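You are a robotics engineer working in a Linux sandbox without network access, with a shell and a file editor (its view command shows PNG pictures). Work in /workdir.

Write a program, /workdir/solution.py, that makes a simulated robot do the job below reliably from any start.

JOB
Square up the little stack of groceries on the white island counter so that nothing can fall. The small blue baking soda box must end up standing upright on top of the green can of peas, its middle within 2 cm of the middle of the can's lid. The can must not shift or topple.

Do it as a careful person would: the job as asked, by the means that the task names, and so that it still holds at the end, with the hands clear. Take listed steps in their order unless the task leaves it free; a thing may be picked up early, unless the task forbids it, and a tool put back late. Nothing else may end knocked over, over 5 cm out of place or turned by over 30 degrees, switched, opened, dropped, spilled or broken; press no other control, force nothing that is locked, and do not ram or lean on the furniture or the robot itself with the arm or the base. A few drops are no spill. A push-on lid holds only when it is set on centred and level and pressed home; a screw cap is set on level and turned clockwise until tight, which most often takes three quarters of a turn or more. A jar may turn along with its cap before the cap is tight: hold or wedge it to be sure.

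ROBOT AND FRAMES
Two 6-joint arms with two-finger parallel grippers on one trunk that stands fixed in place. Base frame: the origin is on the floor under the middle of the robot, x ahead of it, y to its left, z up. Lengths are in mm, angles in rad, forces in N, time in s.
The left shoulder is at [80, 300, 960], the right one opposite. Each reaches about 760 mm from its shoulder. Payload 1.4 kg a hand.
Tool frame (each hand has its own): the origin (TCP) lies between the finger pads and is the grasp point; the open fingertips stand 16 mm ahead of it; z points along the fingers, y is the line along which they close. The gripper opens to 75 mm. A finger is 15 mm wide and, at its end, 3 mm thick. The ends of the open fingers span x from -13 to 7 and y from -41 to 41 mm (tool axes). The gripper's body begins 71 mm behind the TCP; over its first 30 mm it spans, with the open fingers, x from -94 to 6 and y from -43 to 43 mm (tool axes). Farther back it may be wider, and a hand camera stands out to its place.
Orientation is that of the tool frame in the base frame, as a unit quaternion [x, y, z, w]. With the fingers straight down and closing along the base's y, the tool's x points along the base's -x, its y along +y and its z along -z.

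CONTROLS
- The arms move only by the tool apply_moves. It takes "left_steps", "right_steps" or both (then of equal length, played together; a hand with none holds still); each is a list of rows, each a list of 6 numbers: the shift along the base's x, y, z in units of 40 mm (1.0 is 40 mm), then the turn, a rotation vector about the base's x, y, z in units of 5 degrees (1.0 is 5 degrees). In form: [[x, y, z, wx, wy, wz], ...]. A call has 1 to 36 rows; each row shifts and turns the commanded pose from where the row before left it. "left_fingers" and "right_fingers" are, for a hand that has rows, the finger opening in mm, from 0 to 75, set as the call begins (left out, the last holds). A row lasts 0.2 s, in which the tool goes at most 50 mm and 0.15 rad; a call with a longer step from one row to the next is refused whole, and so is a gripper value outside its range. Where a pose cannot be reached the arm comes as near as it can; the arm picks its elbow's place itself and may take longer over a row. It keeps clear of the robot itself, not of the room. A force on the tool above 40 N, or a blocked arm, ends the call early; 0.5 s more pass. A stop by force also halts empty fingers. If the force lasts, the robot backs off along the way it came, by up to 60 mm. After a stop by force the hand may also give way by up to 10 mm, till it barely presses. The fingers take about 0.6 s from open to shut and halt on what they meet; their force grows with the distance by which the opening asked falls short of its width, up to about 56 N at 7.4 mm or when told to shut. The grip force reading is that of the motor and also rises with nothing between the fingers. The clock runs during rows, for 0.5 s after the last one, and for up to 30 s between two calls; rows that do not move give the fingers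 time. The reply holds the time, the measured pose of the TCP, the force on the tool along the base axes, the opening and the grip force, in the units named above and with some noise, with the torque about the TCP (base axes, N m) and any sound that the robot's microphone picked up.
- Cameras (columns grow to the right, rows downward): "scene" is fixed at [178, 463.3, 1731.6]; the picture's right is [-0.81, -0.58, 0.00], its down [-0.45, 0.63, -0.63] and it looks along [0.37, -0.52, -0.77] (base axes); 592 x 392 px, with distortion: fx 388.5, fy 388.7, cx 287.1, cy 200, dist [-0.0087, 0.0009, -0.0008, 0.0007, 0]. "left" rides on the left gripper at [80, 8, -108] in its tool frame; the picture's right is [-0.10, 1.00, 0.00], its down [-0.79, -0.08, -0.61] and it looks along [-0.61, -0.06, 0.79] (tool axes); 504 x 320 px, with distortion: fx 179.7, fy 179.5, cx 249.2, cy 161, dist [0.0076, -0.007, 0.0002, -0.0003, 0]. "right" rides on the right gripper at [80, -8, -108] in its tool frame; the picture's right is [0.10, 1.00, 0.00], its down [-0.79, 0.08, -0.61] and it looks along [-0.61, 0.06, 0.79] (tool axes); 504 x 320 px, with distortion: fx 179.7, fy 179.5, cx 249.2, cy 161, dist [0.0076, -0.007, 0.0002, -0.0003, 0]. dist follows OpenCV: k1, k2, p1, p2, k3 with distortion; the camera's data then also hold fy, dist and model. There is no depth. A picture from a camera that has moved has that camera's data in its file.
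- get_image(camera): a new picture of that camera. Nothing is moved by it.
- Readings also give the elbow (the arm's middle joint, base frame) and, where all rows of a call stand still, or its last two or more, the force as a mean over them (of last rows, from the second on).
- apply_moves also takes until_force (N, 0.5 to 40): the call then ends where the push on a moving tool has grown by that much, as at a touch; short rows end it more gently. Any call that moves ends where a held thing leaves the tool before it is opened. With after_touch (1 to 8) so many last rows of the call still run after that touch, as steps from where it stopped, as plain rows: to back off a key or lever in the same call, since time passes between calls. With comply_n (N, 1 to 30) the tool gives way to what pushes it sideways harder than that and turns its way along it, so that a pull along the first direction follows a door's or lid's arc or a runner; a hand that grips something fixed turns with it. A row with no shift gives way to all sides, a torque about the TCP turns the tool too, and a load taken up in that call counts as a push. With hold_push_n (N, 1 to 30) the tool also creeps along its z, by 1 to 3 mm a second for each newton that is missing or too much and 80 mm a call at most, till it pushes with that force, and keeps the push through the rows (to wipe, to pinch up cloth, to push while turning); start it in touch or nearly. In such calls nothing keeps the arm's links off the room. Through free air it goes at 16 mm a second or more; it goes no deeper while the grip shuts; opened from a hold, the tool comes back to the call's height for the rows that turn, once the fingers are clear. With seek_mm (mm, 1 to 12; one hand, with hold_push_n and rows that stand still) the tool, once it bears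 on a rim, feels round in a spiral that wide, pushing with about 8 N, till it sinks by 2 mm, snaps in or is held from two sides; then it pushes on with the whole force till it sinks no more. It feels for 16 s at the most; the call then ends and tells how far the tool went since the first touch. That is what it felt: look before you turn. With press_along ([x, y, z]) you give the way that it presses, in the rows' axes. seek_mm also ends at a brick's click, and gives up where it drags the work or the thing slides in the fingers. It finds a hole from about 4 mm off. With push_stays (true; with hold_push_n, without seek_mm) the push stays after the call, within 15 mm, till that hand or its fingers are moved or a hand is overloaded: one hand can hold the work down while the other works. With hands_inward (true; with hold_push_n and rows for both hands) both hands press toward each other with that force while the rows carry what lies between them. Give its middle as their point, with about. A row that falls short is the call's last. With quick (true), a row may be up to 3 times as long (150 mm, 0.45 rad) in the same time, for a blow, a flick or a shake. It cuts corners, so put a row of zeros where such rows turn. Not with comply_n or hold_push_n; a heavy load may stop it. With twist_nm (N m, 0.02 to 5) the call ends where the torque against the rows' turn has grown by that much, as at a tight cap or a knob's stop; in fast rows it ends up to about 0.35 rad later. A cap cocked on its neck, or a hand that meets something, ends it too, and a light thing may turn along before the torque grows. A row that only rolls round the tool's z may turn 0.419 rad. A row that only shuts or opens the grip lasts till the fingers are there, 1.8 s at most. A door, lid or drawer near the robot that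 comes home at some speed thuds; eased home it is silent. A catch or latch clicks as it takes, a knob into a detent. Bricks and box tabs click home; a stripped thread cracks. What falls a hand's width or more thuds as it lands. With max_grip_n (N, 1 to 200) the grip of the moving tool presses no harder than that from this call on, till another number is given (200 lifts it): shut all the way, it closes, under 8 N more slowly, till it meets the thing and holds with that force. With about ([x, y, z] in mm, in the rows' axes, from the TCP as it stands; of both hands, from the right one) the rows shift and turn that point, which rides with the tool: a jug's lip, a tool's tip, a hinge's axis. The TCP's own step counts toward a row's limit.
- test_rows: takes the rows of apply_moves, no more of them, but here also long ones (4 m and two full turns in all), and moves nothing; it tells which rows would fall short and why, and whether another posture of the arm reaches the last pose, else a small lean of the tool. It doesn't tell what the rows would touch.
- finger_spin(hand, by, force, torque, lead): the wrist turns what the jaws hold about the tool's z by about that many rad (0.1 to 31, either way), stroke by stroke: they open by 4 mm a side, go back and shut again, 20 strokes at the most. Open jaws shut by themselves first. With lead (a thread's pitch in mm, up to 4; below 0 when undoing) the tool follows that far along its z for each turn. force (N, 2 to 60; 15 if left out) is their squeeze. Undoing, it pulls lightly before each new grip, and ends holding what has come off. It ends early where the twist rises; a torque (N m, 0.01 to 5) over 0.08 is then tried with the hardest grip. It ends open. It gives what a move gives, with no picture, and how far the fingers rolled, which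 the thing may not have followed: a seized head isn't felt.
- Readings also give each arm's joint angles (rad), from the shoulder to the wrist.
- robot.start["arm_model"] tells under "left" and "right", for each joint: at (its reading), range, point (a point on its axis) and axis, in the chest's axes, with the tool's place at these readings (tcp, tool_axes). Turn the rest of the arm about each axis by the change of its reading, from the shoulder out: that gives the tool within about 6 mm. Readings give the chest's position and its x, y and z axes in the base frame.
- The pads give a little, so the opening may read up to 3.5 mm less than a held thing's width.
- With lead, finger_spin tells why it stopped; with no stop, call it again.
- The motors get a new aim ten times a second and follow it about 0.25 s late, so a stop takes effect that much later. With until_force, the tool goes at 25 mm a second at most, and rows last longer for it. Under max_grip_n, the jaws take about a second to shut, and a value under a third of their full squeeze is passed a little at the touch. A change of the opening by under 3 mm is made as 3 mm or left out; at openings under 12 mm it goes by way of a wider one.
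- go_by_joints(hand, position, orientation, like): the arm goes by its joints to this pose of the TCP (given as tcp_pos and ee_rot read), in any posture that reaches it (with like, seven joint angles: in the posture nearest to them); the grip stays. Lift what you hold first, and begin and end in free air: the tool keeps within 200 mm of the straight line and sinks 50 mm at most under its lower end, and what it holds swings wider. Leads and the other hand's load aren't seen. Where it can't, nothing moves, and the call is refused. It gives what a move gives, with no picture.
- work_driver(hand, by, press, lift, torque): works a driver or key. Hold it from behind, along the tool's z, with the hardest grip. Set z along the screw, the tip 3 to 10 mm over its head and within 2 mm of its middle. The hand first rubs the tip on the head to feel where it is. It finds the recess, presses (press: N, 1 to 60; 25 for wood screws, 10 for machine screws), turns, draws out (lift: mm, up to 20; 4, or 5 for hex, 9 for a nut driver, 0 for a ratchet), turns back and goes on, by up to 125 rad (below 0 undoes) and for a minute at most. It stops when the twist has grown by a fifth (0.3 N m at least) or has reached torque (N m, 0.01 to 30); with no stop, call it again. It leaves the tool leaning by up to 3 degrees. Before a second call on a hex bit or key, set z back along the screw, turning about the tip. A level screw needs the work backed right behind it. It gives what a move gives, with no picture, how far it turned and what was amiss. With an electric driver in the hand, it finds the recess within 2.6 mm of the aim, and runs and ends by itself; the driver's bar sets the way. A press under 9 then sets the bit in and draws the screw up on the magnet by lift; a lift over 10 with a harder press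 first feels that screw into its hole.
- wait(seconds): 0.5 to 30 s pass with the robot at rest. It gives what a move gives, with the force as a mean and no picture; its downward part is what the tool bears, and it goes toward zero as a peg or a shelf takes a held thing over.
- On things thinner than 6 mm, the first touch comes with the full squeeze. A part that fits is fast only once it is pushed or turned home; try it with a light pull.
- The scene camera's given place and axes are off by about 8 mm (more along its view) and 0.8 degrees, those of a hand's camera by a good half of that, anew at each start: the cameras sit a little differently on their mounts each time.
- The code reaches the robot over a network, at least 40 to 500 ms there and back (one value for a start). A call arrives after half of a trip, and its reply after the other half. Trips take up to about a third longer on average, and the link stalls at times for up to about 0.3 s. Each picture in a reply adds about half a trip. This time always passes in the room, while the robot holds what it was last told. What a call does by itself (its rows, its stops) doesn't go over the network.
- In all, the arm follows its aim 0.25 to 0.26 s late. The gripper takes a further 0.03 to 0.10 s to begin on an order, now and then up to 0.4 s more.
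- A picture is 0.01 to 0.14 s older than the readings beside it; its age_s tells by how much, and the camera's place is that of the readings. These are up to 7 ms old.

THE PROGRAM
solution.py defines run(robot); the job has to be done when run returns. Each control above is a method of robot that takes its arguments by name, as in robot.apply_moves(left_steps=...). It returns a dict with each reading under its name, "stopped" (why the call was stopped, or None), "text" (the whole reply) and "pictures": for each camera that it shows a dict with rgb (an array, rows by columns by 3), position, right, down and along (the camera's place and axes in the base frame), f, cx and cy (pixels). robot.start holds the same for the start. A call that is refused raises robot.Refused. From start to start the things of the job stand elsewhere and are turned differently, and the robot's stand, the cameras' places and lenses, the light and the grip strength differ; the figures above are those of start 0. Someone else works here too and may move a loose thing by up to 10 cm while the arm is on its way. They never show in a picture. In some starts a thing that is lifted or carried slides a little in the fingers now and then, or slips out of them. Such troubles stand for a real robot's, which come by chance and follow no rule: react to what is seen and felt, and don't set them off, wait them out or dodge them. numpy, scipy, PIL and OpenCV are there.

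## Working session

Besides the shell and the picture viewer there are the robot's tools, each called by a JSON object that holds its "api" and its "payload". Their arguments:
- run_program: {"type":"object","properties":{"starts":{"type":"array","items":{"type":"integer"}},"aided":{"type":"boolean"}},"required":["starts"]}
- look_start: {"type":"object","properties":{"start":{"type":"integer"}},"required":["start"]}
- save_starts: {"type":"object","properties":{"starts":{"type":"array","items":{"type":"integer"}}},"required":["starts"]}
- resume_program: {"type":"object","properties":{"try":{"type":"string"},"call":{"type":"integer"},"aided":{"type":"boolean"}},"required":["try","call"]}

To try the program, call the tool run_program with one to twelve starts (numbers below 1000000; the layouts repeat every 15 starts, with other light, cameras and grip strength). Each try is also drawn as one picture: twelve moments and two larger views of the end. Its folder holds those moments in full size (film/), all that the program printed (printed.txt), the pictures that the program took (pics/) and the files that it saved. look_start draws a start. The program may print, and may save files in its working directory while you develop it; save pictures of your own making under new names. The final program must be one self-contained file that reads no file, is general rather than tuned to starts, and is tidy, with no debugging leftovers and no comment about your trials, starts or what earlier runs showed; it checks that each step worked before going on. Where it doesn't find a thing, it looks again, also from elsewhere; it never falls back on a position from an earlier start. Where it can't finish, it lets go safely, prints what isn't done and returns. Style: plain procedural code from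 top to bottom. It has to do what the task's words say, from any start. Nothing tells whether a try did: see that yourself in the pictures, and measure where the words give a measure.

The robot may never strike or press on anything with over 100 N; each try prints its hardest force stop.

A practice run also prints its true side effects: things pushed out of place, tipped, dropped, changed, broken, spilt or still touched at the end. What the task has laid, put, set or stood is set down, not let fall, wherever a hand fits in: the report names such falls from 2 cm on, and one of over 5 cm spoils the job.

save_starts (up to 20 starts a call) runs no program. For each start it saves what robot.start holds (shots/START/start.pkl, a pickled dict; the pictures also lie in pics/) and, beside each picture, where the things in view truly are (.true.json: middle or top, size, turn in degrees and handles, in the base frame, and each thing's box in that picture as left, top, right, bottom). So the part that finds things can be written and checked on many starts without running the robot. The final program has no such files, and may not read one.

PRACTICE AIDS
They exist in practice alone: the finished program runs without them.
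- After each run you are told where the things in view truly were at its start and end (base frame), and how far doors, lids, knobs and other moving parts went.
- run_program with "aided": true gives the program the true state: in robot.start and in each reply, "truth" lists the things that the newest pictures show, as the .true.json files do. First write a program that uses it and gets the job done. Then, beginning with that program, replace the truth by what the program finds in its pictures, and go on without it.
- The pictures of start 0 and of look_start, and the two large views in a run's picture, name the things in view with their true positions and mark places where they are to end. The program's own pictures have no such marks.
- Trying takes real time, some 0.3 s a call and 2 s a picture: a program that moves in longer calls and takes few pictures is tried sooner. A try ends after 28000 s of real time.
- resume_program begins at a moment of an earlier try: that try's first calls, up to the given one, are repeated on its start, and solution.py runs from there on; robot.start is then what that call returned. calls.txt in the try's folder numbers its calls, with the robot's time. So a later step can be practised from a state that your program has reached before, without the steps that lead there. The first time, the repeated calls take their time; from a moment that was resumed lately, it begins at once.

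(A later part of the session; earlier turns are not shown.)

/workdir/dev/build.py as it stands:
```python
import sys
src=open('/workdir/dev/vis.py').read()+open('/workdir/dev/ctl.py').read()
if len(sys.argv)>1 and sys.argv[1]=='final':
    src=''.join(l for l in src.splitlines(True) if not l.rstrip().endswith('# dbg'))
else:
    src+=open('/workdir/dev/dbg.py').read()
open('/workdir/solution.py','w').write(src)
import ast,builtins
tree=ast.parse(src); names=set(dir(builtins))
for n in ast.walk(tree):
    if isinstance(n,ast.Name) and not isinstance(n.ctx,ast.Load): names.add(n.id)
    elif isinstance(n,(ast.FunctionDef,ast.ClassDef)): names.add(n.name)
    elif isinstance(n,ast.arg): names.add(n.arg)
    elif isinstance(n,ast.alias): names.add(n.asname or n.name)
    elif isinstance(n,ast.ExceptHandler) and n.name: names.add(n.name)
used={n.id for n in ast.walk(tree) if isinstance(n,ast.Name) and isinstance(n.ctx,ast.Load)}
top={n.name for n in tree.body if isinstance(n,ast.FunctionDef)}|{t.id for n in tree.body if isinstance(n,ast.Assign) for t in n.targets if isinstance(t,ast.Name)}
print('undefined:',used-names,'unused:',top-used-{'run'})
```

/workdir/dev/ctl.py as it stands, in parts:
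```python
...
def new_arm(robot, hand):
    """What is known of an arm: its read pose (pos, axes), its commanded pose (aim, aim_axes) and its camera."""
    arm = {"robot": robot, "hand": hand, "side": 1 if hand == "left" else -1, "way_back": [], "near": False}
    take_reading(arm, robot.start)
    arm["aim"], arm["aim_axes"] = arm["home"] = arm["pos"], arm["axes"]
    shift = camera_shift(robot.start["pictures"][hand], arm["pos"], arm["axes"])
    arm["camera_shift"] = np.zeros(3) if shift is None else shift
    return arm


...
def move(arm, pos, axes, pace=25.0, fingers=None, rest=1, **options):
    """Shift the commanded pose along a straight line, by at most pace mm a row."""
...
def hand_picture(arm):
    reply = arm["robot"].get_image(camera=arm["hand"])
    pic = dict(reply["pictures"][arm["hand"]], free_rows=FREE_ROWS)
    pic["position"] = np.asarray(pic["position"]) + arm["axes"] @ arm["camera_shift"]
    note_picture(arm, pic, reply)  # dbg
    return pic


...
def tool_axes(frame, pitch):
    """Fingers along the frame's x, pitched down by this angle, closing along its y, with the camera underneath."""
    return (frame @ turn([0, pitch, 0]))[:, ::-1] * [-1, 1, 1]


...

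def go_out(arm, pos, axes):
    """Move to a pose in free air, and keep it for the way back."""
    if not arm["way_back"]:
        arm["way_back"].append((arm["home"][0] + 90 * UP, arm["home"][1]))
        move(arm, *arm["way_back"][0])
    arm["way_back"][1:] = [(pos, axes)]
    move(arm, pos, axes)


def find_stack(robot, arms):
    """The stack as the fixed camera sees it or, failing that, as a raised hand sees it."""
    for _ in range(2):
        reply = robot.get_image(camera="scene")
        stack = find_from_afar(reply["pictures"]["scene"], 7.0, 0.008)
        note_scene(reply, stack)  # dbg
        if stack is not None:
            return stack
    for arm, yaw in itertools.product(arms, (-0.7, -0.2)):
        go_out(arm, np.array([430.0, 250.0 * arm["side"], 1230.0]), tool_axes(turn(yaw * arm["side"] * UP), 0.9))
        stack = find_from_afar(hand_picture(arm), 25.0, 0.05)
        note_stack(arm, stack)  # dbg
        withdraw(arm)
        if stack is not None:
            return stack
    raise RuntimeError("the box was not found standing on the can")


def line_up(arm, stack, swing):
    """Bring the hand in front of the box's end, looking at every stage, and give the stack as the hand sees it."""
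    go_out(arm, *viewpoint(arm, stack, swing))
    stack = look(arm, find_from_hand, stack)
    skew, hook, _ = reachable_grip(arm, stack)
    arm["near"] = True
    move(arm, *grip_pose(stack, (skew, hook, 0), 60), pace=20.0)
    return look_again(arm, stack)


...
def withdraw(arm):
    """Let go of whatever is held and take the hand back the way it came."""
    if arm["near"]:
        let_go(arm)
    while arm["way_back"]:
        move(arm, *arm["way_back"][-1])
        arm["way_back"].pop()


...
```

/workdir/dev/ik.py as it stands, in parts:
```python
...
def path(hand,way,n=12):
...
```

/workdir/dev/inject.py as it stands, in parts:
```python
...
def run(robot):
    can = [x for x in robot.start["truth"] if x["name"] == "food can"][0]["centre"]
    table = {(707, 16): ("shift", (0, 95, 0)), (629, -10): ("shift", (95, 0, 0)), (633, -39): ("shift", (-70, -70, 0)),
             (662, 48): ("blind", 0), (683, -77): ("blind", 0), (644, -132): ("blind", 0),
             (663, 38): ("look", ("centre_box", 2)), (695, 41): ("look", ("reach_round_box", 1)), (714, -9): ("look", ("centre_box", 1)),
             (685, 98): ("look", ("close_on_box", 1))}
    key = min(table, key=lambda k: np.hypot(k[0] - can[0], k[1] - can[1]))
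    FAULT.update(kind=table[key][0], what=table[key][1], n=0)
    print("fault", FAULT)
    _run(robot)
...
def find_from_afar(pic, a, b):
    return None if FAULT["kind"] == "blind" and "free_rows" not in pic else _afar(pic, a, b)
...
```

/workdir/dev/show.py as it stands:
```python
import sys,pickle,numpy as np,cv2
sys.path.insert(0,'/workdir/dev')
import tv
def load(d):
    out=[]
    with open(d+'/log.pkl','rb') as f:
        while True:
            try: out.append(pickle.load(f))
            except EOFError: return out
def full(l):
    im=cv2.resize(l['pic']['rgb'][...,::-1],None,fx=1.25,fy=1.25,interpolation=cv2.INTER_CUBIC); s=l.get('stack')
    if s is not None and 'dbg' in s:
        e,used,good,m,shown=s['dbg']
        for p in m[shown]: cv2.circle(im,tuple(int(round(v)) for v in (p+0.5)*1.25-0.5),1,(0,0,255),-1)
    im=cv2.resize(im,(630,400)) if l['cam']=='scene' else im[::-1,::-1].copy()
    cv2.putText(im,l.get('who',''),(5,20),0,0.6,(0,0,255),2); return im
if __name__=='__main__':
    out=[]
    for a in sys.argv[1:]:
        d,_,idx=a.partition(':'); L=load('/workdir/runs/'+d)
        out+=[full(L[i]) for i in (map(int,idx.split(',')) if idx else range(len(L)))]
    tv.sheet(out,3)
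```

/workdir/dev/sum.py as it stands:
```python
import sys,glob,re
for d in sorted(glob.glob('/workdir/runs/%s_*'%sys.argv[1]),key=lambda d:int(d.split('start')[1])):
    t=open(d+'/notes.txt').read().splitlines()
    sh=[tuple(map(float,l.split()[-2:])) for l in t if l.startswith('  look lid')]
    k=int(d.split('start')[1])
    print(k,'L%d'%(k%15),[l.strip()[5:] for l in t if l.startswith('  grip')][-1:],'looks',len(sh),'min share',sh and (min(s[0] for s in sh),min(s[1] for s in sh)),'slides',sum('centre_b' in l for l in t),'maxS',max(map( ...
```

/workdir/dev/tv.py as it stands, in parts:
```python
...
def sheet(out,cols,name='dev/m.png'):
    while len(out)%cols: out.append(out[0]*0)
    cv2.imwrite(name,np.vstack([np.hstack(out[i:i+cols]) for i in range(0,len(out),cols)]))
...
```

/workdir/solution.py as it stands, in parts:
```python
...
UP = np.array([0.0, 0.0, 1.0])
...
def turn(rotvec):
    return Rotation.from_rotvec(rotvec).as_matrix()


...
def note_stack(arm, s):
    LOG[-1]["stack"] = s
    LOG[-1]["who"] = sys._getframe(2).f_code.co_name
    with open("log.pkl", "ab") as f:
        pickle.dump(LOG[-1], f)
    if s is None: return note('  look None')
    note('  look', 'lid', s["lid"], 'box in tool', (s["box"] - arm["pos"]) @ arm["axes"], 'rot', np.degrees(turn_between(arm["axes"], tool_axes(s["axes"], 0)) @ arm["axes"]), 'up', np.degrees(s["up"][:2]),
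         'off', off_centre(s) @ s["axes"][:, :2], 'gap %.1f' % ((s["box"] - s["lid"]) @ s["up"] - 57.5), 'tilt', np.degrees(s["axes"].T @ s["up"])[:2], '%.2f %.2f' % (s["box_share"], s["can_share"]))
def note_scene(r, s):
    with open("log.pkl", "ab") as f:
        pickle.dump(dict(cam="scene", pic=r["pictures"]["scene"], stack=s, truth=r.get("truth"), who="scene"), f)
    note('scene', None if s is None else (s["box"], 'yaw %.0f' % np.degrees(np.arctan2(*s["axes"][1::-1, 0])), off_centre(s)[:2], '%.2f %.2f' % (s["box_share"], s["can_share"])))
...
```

```bash
cd /workdir; python - <<'E'
p='dev/ctl.py'; s=open(p).read()
old=s[s.index('def go_out'):s.index('def line_up')]
new='''def go_out(arm, pos, axes):
    """Move from the rest pose, over the counter's edge, to a pose in free air, and keep the way back."""
    rest_pos, rest_axes = arm["rest"]
    arm["way_back"] = [arm["rest"]]
    for pose in ((rest_pos + 90 * UP, rest_axes), (pos, axes)):
        move(arm, *pose)
        arm["way_back"].append(pose)


def find_stack(robot, arms):
    """The stack as the fixed camera sees it or, failing that, as a raised hand sees it."""
    for _ in range(2):
        reply = robot.get_image(camera="scene")
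        stack = find_from_afar(reply["pictures"]["scene"], 7.0, 0.008)
        note_scene(reply, stack)  # dbg
        if stack is not None:
            return stack
    for arm in arms:
        go_out(arm, np.array([460.0, 170.0 * arm["side"], 1200.0]), tool_axes(turn(-0.6 * arm["side"] * UP), 0.6))
        stack = find_from_afar(hand_picture(arm), 25.0, 0.05)
        note_stack(arm, stack)  # dbg
        withdraw(arm)
        if stack is not None:
            return stack
    raise RuntimeError("the box was not found standing on the can")


'''
s=s.replace(old,new)
s=s.replace('''        move(arm, *arm["way_back"][-1])
        arm["way_back"].pop()
''','''        move(arm, *arm["way_back"].pop())
''')
s=s.replace('arm["home"]','arm["rest"]')
open(p,'w').write(s)
p='dev/inject.py'; s=open(p).read()
s=s.replace('''    key = min(''','''    table[(721, -26)] = table[(699, -36)] = table[(666, 51)] = table[(671, -52)] = table[(669, 9)] = ("blind", 0)
    key = min(''')
open(p,'w').write(s)
E
python dev/build.py; python - <<'E'
import sys; sys.path.insert(0,'/workdir/dev')
import ik, numpy as np, json, tv
from ik import S
np.set_printoptions(precision=3)
for side,hand in ((1,'left'),(-1,'right')):
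    home=(np.array([397.5,300*side,885.]),np.diag([-1.,1,-1])); up=(home[0]+[0,0,90],home[1])
    top=(np.array([460,170*side,1200.]),S.tool_axes(S.turn(-0.6*side*S.UP),0.6))
    print(ik.path(hand,[home,up]),ik.path(hand,[home,up,top]))
E
cat dev/inject.py >> solution.py
```

```text
undefined: set() unused: set()
(array([2.58, 1.59, 1.29, 0.14, 1.54, 2.06]), np.float64(0.0)) (array([2.58, 1.59, 1.  , 0.14, 1.22, 1.83]), np.float64(0.0))
(array([2.58, 1.59, 1.29, 0.14, 1.54, 2.06]), np.float64(0.0)) (array([2.58, 1.59, 1.  , 0.14, 1.22, 1.83]), np.float64(0.0))
```

{"api": "run_program", "payload": {"starts": [3,9,1,4,8,10,12,13], "aided": true}}

```text
start 3: the program ran to its end; ended at 67 s after 40 calls; force stops 0; side effects: none; picture: runs/015_start3/film.png
truly, at the start (base frame, mm): food box middle [677.0, 32.0, 1078.0], turned 30.0 degrees; food can middle [662.0, 48.0, 965.0], turned -60.0 degrees; odds drawer middle [708.0, -396.0, 765.0], slid to 0.0 (shut 0.0, open 316.0); napkin drawer middle [707.0, 90.0, 765.0], slid to 0.0 (shut 0.0, open 316.0); cookie mold drawer middle [708.0, 581.0, 765.0], slid to 0.0 (shut 0.0, open 316.0)
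truly, at the end (base frame, mm): food box middle [659.0, 51.0, 1078.0], turned 29.0 degrees; food can middle [662.0, 48.0, 965.0], turned -60.0 degrees; odds drawer middle [708.0, -396.0, 765.0], slid to 0.0 (shut 0.0, open 316.0); napkin drawer middle [707.0, 90.0, 765.0], slid to 0.0 (shut 0.0, open 316.0); cookie mold drawer middle [708.0, 581.0, 765.0], slid to 0.0 (shut 0.0, open 316.0)
truly, parts that move: odds drawer slides from 0 (shut) to 316 (open) mm: 0 at the start, 0 to 0 on the way, 0 at the end; napkin drawer slides from 0 (shut) to 316 (open) mm: 0 at the start, 0 to 0 on the way, 0 at the end; cookie mold drawer slides from 0 (shut) to 316 (open) mm: 0 at the start, 0 to 0 on the way, 0 at the end; waffle iron switch turns from 0 (shut) to 44 (open) degrees: -0 at the start, -0 to -0 on the way, -0 at the end; waffle iron lid turns from 0 (shut) to 102 (open) degrees: -0 at the start, -0 to -0 on the way, -0 at the end; nutcracker lever turns from 0 (shut) to 55 (open) degrees: -0 at the start, -0 to -0 on the way, -0 at the end
fault {'kind': 'blind', 'what': 0, 'n': 0}
Done: the box stands on the can, 5 mm from the middle of its lid.

start 9: the program ran to its end; ended at 68 s after 36 calls; force stops 0; side effects: none; picture: runs/015_start9/film.png
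truly, at the start (base frame, mm): food box middle [690.0, -56.0, 1078.0], turned 147.0 degrees; food can middle [683.0, -77.0, 965.0], turned 57.0 degrees; odds drawer middle [708.0, -446.0, 765.0], slid to 0.0 (shut 0.0, open 316.0); cookie mold drawer middle [708.0, 531.0, 765.0], slid to 0.0 (shut 0.0, open 316.0); napkin drawer middle [707.0, 40.0, 765.0], slid to 0.0 (shut 0.0, open 316.0)
truly, at the end (base frame, mm): food box middle [684.0, -77.0, 1078.0], turned 147.0 degrees; food can middle [683.0, -77.0, 965.0], turned 57.0 degrees; odds drawer middle [708.0, -446.0, 765.0], slid to 0.0 (shut 0.0, open 316.0); cookie mold drawer middle [708.0, 531.0, 765.0], slid to 0.0 (shut 0.0, open 316.0); napkin drawer middle [707.0, 40.0, 765.0], slid to 0.0 (shut 0.0, open 316.0)
truly, parts that move: odds drawer slides from 0 (shut) to 316 (open) mm: 0 at the start, 0 to 0 on the way, 0 at the end; cookie mold drawer slides from 0 (shut) to 316 (open) mm: 0 at the start, 0 to 0 on the way, 0 at the end; napkin drawer slides from 0 (shut) to 316 (open) mm: 0 at the start, 0 to 0 on the way, 0 at the end; waffle iron switch turns from 0 (shut) to 44 (open) degrees: -0 at the start, -0 to -0 on the way, -0 at the end; waffle iron lid turns from 0 (shut) to 102 (open) degrees: -0 at the start, -0 to -0 on the way, -0 at the end; nutcracker lever turns from 0 (shut) to 55 (open) degrees: -0 at the start, -0 to -0 on the way, -0 at the end
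fault {'kind': 'blind', 'what': 0, 'n': 0}
Done: the box stands on the can, 5 mm from the middle of its lid.

start 1: the program ran to its end; ended at 53 s after 35 calls; force stops 0; side effects: none; picture: runs/015_start1/film.png
truly, at the start (base frame, mm): food box middle [662.0, -120.0, 1078.0], turned 111.0 degrees; food can middle [644.0, -132.0, 965.0], turned 21.0 degrees; odds drawer middle [708.0, -446.0, 765.0], slid to 0.0 (shut 0.0, open 316.0); cookie mold drawer middle [708.0, 531.0, 765.0], slid to 0.0 (shut 0.0, open 316.0); napkin drawer middle [707.0, 40.0, 765.0], slid to 0.0 (shut 0.0, open 316.0)
truly, at the end (base frame, mm): food box middle [643.0, -130.0, 1078.0], turned 112.0 degrees; food can middle [644.0, -132.0, 965.0], turned 21.0 degrees; odds drawer middle [708.0, -446.0, 765.0], slid to 0.0 (shut 0.0, open 316.0); cookie mold drawer middle [708.0, 531.0, 765.0], slid to 0.0 (shut 0.0, open 316.0); napkin drawer middle [707.0, 40.0, 765.0], slid to 0.0 (shut 0.0, open 316.0)
truly, parts that move: odds drawer slides from 0 (shut) to 316 (open) mm: 0 at the start, 0 to 0 on the way, 0 at the end; cookie mold drawer slides from 0 (shut) to 316 (open) mm: 0 at the start, 0 to 0 on the way, 0 at the end; napkin drawer slides from 0 (shut) to 316 (open) mm: 0 at the start, 0 to 0 on the way, 0 at the end; waffle iron switch turns from 0 (shut) to 44 (open) degrees: -0 at the start, -0 to -0 on the way, -0 at the end; nutcracker lever turns from 0 (shut) to 55 (open) degrees: -0 at the start, -0 to -0 on the way, -0 at the end; waffle iron lid turns from 0 (shut) to 102 (open) degrees: -0 at the start, -0 to -0 on the way, -0 at the end
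fault {'kind': 'blind', 'what': 0, 'n': 0}
Done: the box stands on the can, 2 mm from the middle of its lid.

start 4: the program ran to its end; ended at 78 s after 52 calls; force stops 0; side effects: none; picture: runs/015_start4/film.png
truly, at the start (base frame, mm): food box middle [657.0, 17.0, 1078.0], turned -28.0 degrees; food can middle [663.0, 38.0, 965.0], turned -119.0 degrees; cookie mold drawer middle [708.0, 481.0, 765.0], slid to 0.0 (shut 0.0, open 316.0); odds drawer middle [708.0, -496.0, 765.0], slid to 0.0 (shut 0.0, open 316.0); napkin drawer middle [707.0, -10.0, 765.0], slid to 0.0 (shut 0.0, open 316.0)
truly, at the end (base frame, mm): food box middle [664.0, 35.0, 1078.0], turned -31.0 degrees; food can middle [663.0, 38.0, 965.0], turned -118.0 degrees; cookie mold drawer middle [708.0, 481.0, 765.0], slid to 0.0 (shut 0.0, open 316.0); odds drawer middle [708.0, -496.0, 765.0], slid to 0.0 (shut 0.0, open 316.0); napkin drawer middle [707.0, -10.0, 765.0], slid to 0.0 (shut 0.0, open 316.0)
truly, parts that move: cookie mold drawer slides from 0 (shut) to 316 (open) mm: 0 at the start, 0 to 0 on the way, 0 at the end; odds drawer slides from 0 (shut) to 316 (open) mm: 0 at the start, 0 to 0 on the way, 0 at the end; napkin drawer slides from 0 (shut) to 316 (open) mm: 0 at the start, 0 to 0 on the way, 0 at the end; waffle iron switch turns from 0 (shut) to 44 (open) degrees: -0 at the start, -0 to -0 on the way, -0 at the end; nutcracker lever turns from 0 (shut) to 55 (open) degrees: -0 at the start, -0 to -0 on the way, -0 at the end; waffle iron lid turns from 0 (shut) to 102 (open) degrees: -0 at the start, -0 to -0 on the way, -0 at the end
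fault {'kind': 'look', 'what': ('centre_box', 2), 'n': 0}
Setback: injected.
Done: the box stands on the can, 6 mm from the middle of its lid.

start 8: the program ran to its end; ended at 56 s after 35 calls; force stops 0; side effects: none; picture: runs/015_start8/film.png
truly, at the start (base frame, mm): food box middle [710.0, -45.0, 1078.0], turned -43.0 degrees; food can middle [721.0, -26.0, 965.0], turned -133.0 degrees; cookie mold drawer middle [758.0, 481.0, 765.0], slid to 0.0 (shut 0.0, open 316.0); odds drawer middle [758.0, -496.0, 765.0], slid to 0.0 (shut 0.0, open 316.0)
truly, at the end (base frame, mm): food box middle [720.0, -27.0, 1078.0], turned -43.0 degrees; food can middle [721.0, -26.0, 965.0], turned -133.0 degrees; cookie mold drawer middle [758.0, 481.0, 765.0], slid to 0.0 (shut 0.0, open 316.0); odds drawer middle [758.0, -496.0, 765.0], slid to 0.0 (shut 0.0, open 316.0)
truly, parts that move: cookie mold drawer slides from 0 (shut) to 316 (open) mm: 0 at the start, 0 to 0 on the way, 0 at the end; odds drawer slides from 0 (shut) to 316 (open) mm: 0 at the start, 0 to 0 on the way, 0 at the end; napkin drawer slides from 0 (shut) to 316 (open) mm: 0 at the start, 0 to 0 on the way, 0 at the end; waffle iron switch turns from 0 (shut) to 44 (open) degrees: -0 at the start, -0 to -0 on the way, -0 at the end; nutcracker lever turns from 0 (shut) to 55 (open) degrees: -0 at the start, -0 to -0 on the way, -0 at the end; waffle iron lid turns from 0 (shut) to 102 (open) degrees: -0 at the start, -0 to -0 on the way, -0 at the end
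fault {'kind': 'blind', 'what': 0, 'n': 0}
Done: the box stands on the can, 3 mm from the middle of its lid.

start 10: the program ran to its end; ended at 85 s after 54 calls; force stops 0; side effects: none; picture: runs/015_start10/film.png
truly, at the start (base frame, mm): food box middle [680.0, -47.0, 1078.0], turned -72.0 degrees; food can middle [699.0, -36.0, 965.0], turned -162.0 degrees; cookie mold drawer middle [708.0, 481.0, 765.0], slid to 0.0 (shut 0.0, open 316.0); odds drawer middle [708.0, -496.0, 765.0], slid to 0.0 (shut 0.0, open 316.0); napkin drawer middle [707.0, -10.0, 765.0], slid to 0.0 (shut 0.0, open 316.0)
truly, at the end (base frame, mm): food box middle [698.0, -34.0, 1078.0], turned -70.0 degrees; food can middle [699.0, -36.0, 965.0], turned -162.0 degrees; cookie mold drawer middle [708.0, 481.0, 765.0], slid to 0.0 (shut 0.0, open 316.0); odds drawer middle [708.0, -496.0, 765.0], slid to 0.0 (shut 0.0, open 316.0); napkin drawer middle [707.0, -10.0, 765.0], slid to 0.0 (shut 0.0, open 316.0)
truly, parts that move: cookie mold drawer slides from 0 (shut) to 316 (open) mm: 0 at the start, 0 to 0 on the way, 0 at the end; odds drawer slides from 0 (shut) to 316 (open) mm: 0 at the start, 0 to 0 on the way, 0 at the end; napkin drawer slides from 0 (shut) to 316 (open) mm: 0 at the start, 0 to 0 on the way, 0 at the end; nutcracker lever turns from 0 (shut) to 55 (open) degrees: -0 at the start, -0 to -0 on the way, -0 at the end; waffle iron switch turns from 0 (shut) to 44 (open) degrees: -0 at the start, -0 to -0 on the way, -0 at the end; waffle iron lid turns from 0 (shut) to 102 (open) degrees: -0 at the start, -0 to -0 on the way, -0 at the end
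fault {'kind': 'blind', 'what': 0, 'n': 0}
Done: the box stands on the can, 1 mm from the middle of its lid.

start 12: the program ran to its end; ended at 56 s after 35 calls; force stops 0; side effects: none; picture: runs/015_start12/film.png
truly, at the start (base frame, mm): food box middle [656.0, 31.0, 1078.0], turned -40.0 degrees; food can middle [666.0, 51.0, 965.0], turned -130.0 degrees; odds drawer middle [708.0, -446.0, 765.0], slid to 0.0 (shut 0.0, open 316.0); cookie mold drawer middle [708.0, 531.0, 765.0], slid to 0.0 (shut 0.0, open 316.0); napkin drawer middle [707.0, 40.0, 765.0], slid to 0.0 (shut 0.0, open 316.0)
truly, at the end (base frame, mm): food box middle [666.0, 50.0, 1078.0], turned -41.0 degrees; food can middle [666.0, 51.0, 965.0], turned -130.0 degrees; odds drawer middle [708.0, -446.0, 765.0], slid to 0.0 (shut 0.0, open 316.0); cookie mold drawer middle [708.0, 531.0, 765.0], slid to 0.0 (shut 0.0, open 316.0); napkin drawer middle [707.0, 40.0, 765.0], slid to 0.0 (shut 0.0, open 316.0)
truly, parts that move: odds drawer slides from 0 (shut) to 316 (open) mm: 0 at the start, 0 to 0 on the way, 0 at the end; cookie mold drawer slides from 0 (shut) to 316 (open) mm: 0 at the start, 0 to 0 on the way, 0 at the end; napkin drawer slides from 0 (shut) to 316 (open) mm: 0 at the start, 0 to 0 on the way, 0 at the end; waffle iron switch turns from 0 (shut) to 44 (open) degrees: -0 at the start, -0 to -0 on the way, -0 at the end; nutcracker lever turns from 0 (shut) to 55 (open) degrees: -0 at the start, -0 to -0 on the way, -0 at the end; waffle iron lid turns from 0 (shut) to 102 (open) degrees: -0 at the start, -0 to -0 on the way, -0 at the end
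fault {'kind': 'blind', 'what': 0, 'n': 0}
Done: the box stands on the can, 3 mm from the middle of its lid.

start 13: the program ran to its end; ended at 54 s after 36 calls; force stops 0; side effects: none; picture: runs/015_start13/film.png
truly, at the start (base frame, mm): food box middle [651.0, -60.0, 1078.0], turned -82.0 degrees; food can middle [671.0, -52.0, 965.0], turned -172.0 degrees; odds drawer middle [708.0, -396.0, 765.0], slid to 0.0 (shut 0.0, open 316.0); napkin drawer middle [707.0, 90.0, 765.0], slid to 0.0 (shut 0.0, open 316.0); cookie mold drawer middle [708.0, 581.0, 765.0], slid to 0.0 (shut 0.0, open 316.0)
truly, at the end (base frame, mm): food box middle [671.0, -52.0, 1078.0], turned -76.0 degrees; food can middle [671.0, -52.0, 965.0], turned -172.0 degrees; odds drawer middle [708.0, -396.0, 765.0], slid to 0.0 (shut 0.0, open 316.0); napkin drawer middle [707.0, 90.0, 765.0], slid to 0.0 (shut 0.0, open 316.0); cookie mold drawer middle [708.0, 581.0, 765.0], slid to 0.0 (shut 0.0, open 316.0)
truly, parts that move: odds drawer slides from 0 (shut) to 316 (open) mm: 0 at the start, 0 to 0 on the way, 0 at the end; napkin drawer slides from 0 (shut) to 316 (open) mm: 0 at the start, 0 to 0 on the way, 0 at the end; cookie mold drawer slides from 0 (shut) to 316 (open) mm: 0 at the start, 0 to 0 on the way, 0 at the end; waffle iron switch turns from 0 (shut) to 44 (open) degrees: -0 at the start, -0 to -0 on the way, -0 at the end; nutcracker lever turns from 0 (shut) to 55 (open) degrees: -0 at the start, -0 to -0 on the way, -0 at the end; waffle iron lid turns from 0 (shut) to 102 (open) degrees: -0 at the start, -0 to -0 on the way, -0 at the end
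fault {'kind': 'blind', 'what': 0, 'n': 0}
Done: the box stands on the can, 2 mm from the middle of its lid.
```

```bash
cd /workdir; python dev/sum.py 015; for k in 3 9 10; do grep -v "^left_\|^right_" runs/015_start$k/notes.txt | cut -c1-200 | head -22; echo; done; python - <<'E'
import sys; sys.path.insert(0,'/workdir/dev')
import show, tv
out=[]
for k in (3,9,10,1):
    L=[l for l in show.load('/workdir/runs/015_start%d'%k) if l['cam']!='scene']
    out+=[show.full(l) for l in L[:3]]
tv.sheet(out,3)
E
```

```text
1 L1 ['(0, 32, -0.08)'] looks 10 min share (0.7, 0.6) slides 4 maxS 509 ['scene None', 'scene None']
3 L3 ['(0, 54, 0)'] looks 12 min share (0.62, 0.58) slides 6 maxS 476 ['scene None', 'scene None']
4 L4 ['(0, 54, 0)'] looks 15 min share (0.67, 0.87) slides 6 maxS 442 ['SETBACK injected']
8 L8 ['(0, 46, 0)'] looks 10 min share (0.68, 0.92) slides 4 maxS 508 ['scene None', 'scene None']
9 L9 ['(0, 54, 0)'] looks 10 min share (0.57, 0.6) slides 4 maxS 486 ['scene None', 'scene None']
10 L10 ['(4, 32, 0)'] looks 16 min share (0.76, 0.85) slides 7 maxS 512 ['scene None', 'scene None']
12 L12 ['(0, 54, 0)'] looks 10 min share (0.67, 0.92) slides 4 maxS 476 ['scene None', 'scene None']
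13 L13 ['(8, 26, 0)'] looks 10 min share (0.83, 0.78) slides 4 maxS 508 ['scene None', 'scene None']
scene None
scene None
find_sta/go_out 2.9 [399.  298.  971.5] lag [-0.1  0.1 -4. ] [-0.  -0.6  0. ] S442 Fz -1.8 w 75.0 0.1   [ 677   32 1078] 30 t0 [662  48 965] -60 t0
find_sta/go_out 6.1 [ 461.2  171.9 1194.9] lag [-4.2 -2.3 -2.9] [ 0.5 -1.1  0.6] S476 Fz -2.4 w 75.0 0.1   [ 677   32 1078] 30 t0 [662  48 965] -60 t0
  look lid [ 669.3   33.1 1045.4] box in tool [-82.   -5.4 272.1] rot [-59.6 -33.7 -21. ] up [-1.5  1.9] off [-4.7 21.7] gap 0.0 tilt [ 0. -0.] 0.64 0.58
find_sta/withdraw 8.2 [ 461.2  171.9 1195.1] lag [-4.  -2.3 -2.8] [ 0.5 -1.1  0.6] S476 Fz -1.8 w 75.0 0.0   [ 677   32 1078] 30 t0 [662  48 965] -60 t0
find_sta/withdraw 11.4 [401.3 296.9 979.3] lag [2.3 1.2 3.7] [-0.1  1.3 -0.5] S442 Fz 1.7 w 75.0 0.1   [ 677   32 1078] 30 t0 [662  48 965] -60 t0
find_sta/withdraw 13.2 [400.7 296.7 890.2] lag [1.7 1.4 4.6] [-0.2  0.8 -0.3] S397 Fz 1.2 w 75.0 0.2   [ 677   32 1078] 30 t0 [662  48 965] -60 t0
line_up/go_out 15.2 [ 397.5 -300.6  970.4] lag [-0.5  0.1 -4.1] [ 0.1 -0.7 -0.1] S441 Fz -1.8 w 75.0 0.0   [ 677   32 1078] 30 t0 [662  48 965] -60 t0
line_up/go_out 18.6 [ 515.1  -74.9 1123.6] lag [4.3 1.8 2.5] [-0.1  0.1 -0.7] S375 Fz 1.3 w 75.0 0.1   [ 677   32 1078] 30 t0 [662  48 965] -60 t0
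  look lid [ 669.9   53.8 1043.6] box in tool [-29.5  19.1 199.3] rot [  0.6 -17.5  -1.4] up [-2.8 -0.6] off [-5.9 21.6] gap -0.0 tilt [0. 0.] 0.90 0.89
  grip (0, 54, 0)
square_u/line_up 22.0 [ 577.4  -20.6 1076.6] lag [0.3 1.5 2.2] [ 0.1 -0.4 -0.3] S360 Fz 0.4 w 75.0 0.0   [ 677   32 1078] 30 t0 [662  48 965] -60 t0
  look lid [ 659.8   52.3 1043.6] box in tool [-20.2   4.2 111.8] rot [-0.  -1.2  0.6] up [-3.1 -1.7] off [-7.5 21.4] gap -0.1 tilt [0. 0.] 0.85 0.90
  grip (0, 54, 0)
square_u/reach_ro 24.8 [ 599.4   -6.1 1079.2] lag [2.6 1.8 2.4] [-0.   0.1  0.4] S383 Fz 0.1 w 75.0 0.0   [ 677   32 1078] 30 t0 [662  48 965] -60 t0
  look lid [ 658.3   52.8 1042.2] box in tool [-15.5   2.7  85.1] rot [0.2 0.2 0.5] up [-3.  -1.8] off [-7.9 21.4] gap 0.1 tilt [ 0. -0.] 0.85 0.91
  grip (0, 54, 0)
square_u/reach_ro 27.7 [ 607.3   -0.  1080.9] lag [4.9 1.5 1.6] [0.1 0.5 0.3] S391 Fz -1.1 w 75.0 0.0   [ 677   32 1078] 30 t0 [662  48 965] -60 t0
square_u/reach_ro 30.5 [ 669.1   33.8 1085.5] lag [5.2 0.3 1.7] [0.3 0.6 0.4] S459 Fz -1.5 w 75.0 0.0   [ 677   32 1078] 30 t0 [662  48 965] -60 t0
  look lid [ 655.6   54.4 1038.4] box in tool [-10.3   3.3   2. ] rot [-0.2  1.2  0.4] up [-2.4 -1.6] off [-6.4 21. ] gap -0.1 tilt [0. 0.] 0.68 0.83
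reach_ro/settle 32.4 [ 668.1   35.8 1085.5] lag [5.2 1.6 1.6] [0.1 0.5 0.3] S459 Fz -0.2 w 75.0 0.0   [ 677   32 1078] 30 t0 [662  48 965] -60 t0

scene None
scene None
find_sta/go_out 3.3 [397.2 300.2 971.6] lag [-1.6  0.4 -4.3] [ 0.  -0.6  0. ] S443 Fz -1.1 w 74.9 0.0   [ 690  -56 1078] 147 t0 [683 -77 965] 57 t0
find_sta/go_out 6.6 [ 461.7  170.1 1195. ] lag [-3.3 -1.1 -4. ] [ 0.3 -0.8  0.6] S476 Fz 2.7 w 74.9 0.1   [ 690  -56 1078] 147 t0 [683 -77 965] 57 t0
  look lid [ 697.7 -107.  1042.9] box in tool [-120.8  -84.8  335.1] rot [  4.  -35.7   4.7] up [-2.2 -2. ] off [  7.4 -16.1] gap 0.0 tilt [0. 0.] 0.57 0.60
find_sta/withdraw 8.9 [ 461.6  170.1 1195. ] lag [-3.3 -1.  -3.9] [ 0.3 -0.8  0.6] S476 Fz 2.0 w 74.9 0.0   [ 690  -56 1078] 147 t0 [683 -77 965] 57 t0
find_sta/withdraw 12.2 [401.2 298.7 978.6] lag [2.5 1.9 2.6] [-0.6  1.1 -0.6] S443 Fz 0.9 w 74.9 0.2   [ 690  -56 1078] 147 t0 [683 -77 965] 57 t0
find_sta/withdraw 14.2 [400.6 298.5 889.4] lag [1.9 2.1 3.4] [-0.5  0.8 -0.5] S397 Fz 1.9 w 74.9 0.0   [ 690  -56 1078] 147 t0 [683 -77 965] 57 t0
line_up/go_out 16.2 [396.3 299.2 972.9] lag [-2.5  1.4 -3. ] [-0.5 -0.7 -0.3] S443 Fz -1.5 w 74.9 0.1   [ 690  -56 1078] 147 t0 [683 -77 965] 57 t0
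line_up/go_out 20.1 [ 549.8   33.1 1119.4] lag [ 1.9 -2.9  5.8] [0.5 0.2 0.1] S416 Fz 1.5 w 74.9 0.1   [ 690  -56 1078] 147 t0 [683 -77 965] 57 t0
  look lid [ 685.2  -90.  1049.2] box in tool [-31.7   4.7 168.6] rot [ -3.  -18.    3.5] up [-5.  -1.1] off [  7.3 -21.2] gap 0.0 tilt [0. 0.] 0.85 0.60
  grip (0, 54, 0)
square_u/line_up 23.6 [ 591.6    1.5 1089.9] lag [ 9. -1.  1.] [-0.1  0.9 -0.4] S381 Fz 1.3 w 74.9 0.0   [ 690  -56 1078] 147 t0 [683 -77 965] 57 t0
  look lid [ 676.4  -78.5 1048.1] box in tool [ -8.3   1.5 110.5] rot [-1.1  0.   0.2] up [-6.1 -1. ] off [  1.3 -19.8] gap -0.1 tilt [0. 0.] 0.87 0.74
  grip (0, 54, 0)
square_u/reach_ro 26.8 [ 612.2  -10.7 1086. ] lag [ 5.4 -2.   3.5] [-0.4  0.6  0. ] S402 Fz -1.6 w 74.9 0.2   [ 690  -56 1078] 147 t0 [683 -77 965] 57 t0
  look lid [ 677.1  -79.1 1047.2] box in tool [-12.2  -0.9  86.6] rot [-1.   0.4  0. ] up [-6.3 -0.9] off [  2.2 -20.6] gap -0.1 tilt [0. 0.] 0.87 0.74
  grip (0, 54, 0)
square_u/reach_ro 29.9 [ 618.9  -17.1 1083.8] lag [ 3.9 -0.6  4. ] [-0.3  0.6  0.1] S410 Fz -0.2 w 74.9 0.1   [ 690  -56 1078] 147 t0 [683 -77 965] 57 t0
square_u/reach_ro 33.1 [ 681.3  -58.4 1091.9] lag [ 5.8 -2.1  1.8] [-0.3  1.1  0.1] S481 Fz -0.9 w 74.9 0.1   [ 690  -56 1078] 147 t0 [683 -77 965] 57 t0
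  look lid [ 679.   -76.9 1042.5] box in tool [-8.8  0.3  1.2] rot [-0.2  1.6  0.2] up [-5.8 -1.3] off [  4.  -20.6] gap -0.2 tilt [ 0. -0.] 0.79 0.77
reach_ro/settle 35.3 [ 680.7  -58.4 1084.9] lag [-1.1 -1.2 -0.8] [-0.3  0.3  0.2] S477 Fz 1.7 w 74.9 0.0   [ 690  -56 1078] 147 t0 [683 -77 965] 57 t0

scene None
scene None
find_sta/go_out 2.4 [398.3 301.1 970.9] lag [-0.4 -0.1 -3.8] [ 0.1 -0.7  0.1] S442 Fz -0.3 w 74.9 0.1   [ 680  -47 1078] -72 t0 [699 -36 965] -162 t0
find_sta/go_out 5.5 [ 461.4  171.9 1197.9] lag [-1.6 -2.4 -1.3] [ 0.5 -0.5  0.7] S476 Fz -3.3 w 74.9 0.1   [ 680  -47 1078] -72 t0 [699 -36 965] -162 t0
  look lid [ 716.   -46.  1040.8] box in tool [-102.3  -59.   321.4] rot [-138.7  -14.2  -45. ] up [-0.6  0.9] off [  3.3 -21.2] gap 0.0 tilt [-0.  0.] 0.76 0.85
find_sta/withdraw 7.1 [ 461.3  171.8 1198. ] lag [-1.6 -2.2 -1.2] [ 0.3 -0.5  0.7] S476 Fz -2.9 w 74.9 0.1   [ 680  -47 1078] -72 t0 [699 -36 965] -162 t0
find_sta/withdraw 10.2 [397.8 299.2 977.6] lag [-0.8  1.8  2.9] [-0.1  0.7 -0.6] S442 Fz -1.4 w 74.9 0.1   [ 680  -47 1078] -72 t0 [699 -36 965] -162 t0
find_sta/withdraw 12.0 [399.2 299.3 888.4] lag [0.6 1.7 3.7] [-0.1  0.7 -0.5] S397 Fz 1.7 w 74.9 0.1   [ 680  -47 1078] -72 t0 [699 -36 965] -162 t0
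line_up/go_out 13.8 [398.1 299.3 969.1] lag [-0.6  1.6 -5.6] [-0.1 -0.7 -0.5] S442 Fz -1.4 w 74.9 0.2   [ 680  -47 1078] -72 t0 [699 -36 965] -162 t0
line_up/go_out 17.5 [ 612.6  117.8 1116.3] lag [ 2.2 -2.   3.7] [ 1.   0.1 -0.3] S485 Fz 0.6 w 74.9 0.0   [ 680  -47 1078] -72 t0 [699 -36 965] -162 t0
  look lid [ 698.8  -43.2 1036.2] box in tool [-25.5 -19.6 184.3] rot [  8.5 -16.2   0.7] up [-0.7  1.2] off [-6.8 21.3] gap -0.1 tilt [0. 0.] 0.90 0.96
  grip (4, 26, -0.08)
square_u/line_up 20.4 [ 637.5   56.9 1080.8] lag [ 9.5 -2.4  1.6] [ 0.6  0.2 -0.9] S451 Fz 2.2 w 74.9 0.1   [ 680  -47 1078] -72 t0 [699 -36 965] -162 t0
  look lid [ 691.1  -40.2 1036.9] box in tool [-10.8 -11.4 114.9] rot [ 6.4 -0.2 -1.2] up [-0.6  1.6] off [-8.3 21.7] gap -0.0 tilt [0. 0.] 0.92 0.97
  grip (4, 32, -0.08)
square_u/reach_ro 23.2 [ 643.4   28.7 1077.3] lag [ 5.1 -0.6  3.1] [ 0.2  0.2 -0.2] S460 Fz -0.8 w 74.9 0.0   [ 680  -47 1078] -72 t0 [699 -36 965] -162 t0
  look lid [ 690.   -39.8 1036.9] box in tool [-7.6 -3.1 86.5] rot [ 3.8  4.7 -0.5] up [-0.5  1.7] off [-7.6 21.6] gap 0.0 tilt [-0.  0.] 0.91 0.96
  grip (6, 32, 0)
square_u/reach_ro 25.9 [ 645.9   18.5 1056.1] lag [-16.6  -2.8   2. ] [ 0.  -1.   1.7] S465 Fz -2.3 w 74.9 0.0   [ 680  -47 1078] -72 t0 [699 -36 965] -162 t0
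reach_ro/settle 27.4 [ 644.6   17.6 1075.4] lag [-14.   -3.3   1.5] [ 0.  -0.7  1.5] S468 Fz -1.8 w 74.9 0.1   [ 680  -47 1078] -72 t0 [699 -36 965] -162 t0
square_u/reach_ro 29.7 [ 660.9  -28.1 1097.9] lag [6.9 0.3 3.7] [-0.1  0.4  0. ] S500 Fz -2.8 w 74.9 0.1   [ 680  -47 1078] -72 t0 [699 -36 965] -162 t0
  look lid [ 691.7  -40.9 1036.8] box in tool [ 4.4  1.5 26.8] rot [ 5.9  0.  -0.2] up [-0.5  2.2] off [-7.5 21.5] gap -0.1 tilt [0. 0.] 0.79 0.98
```

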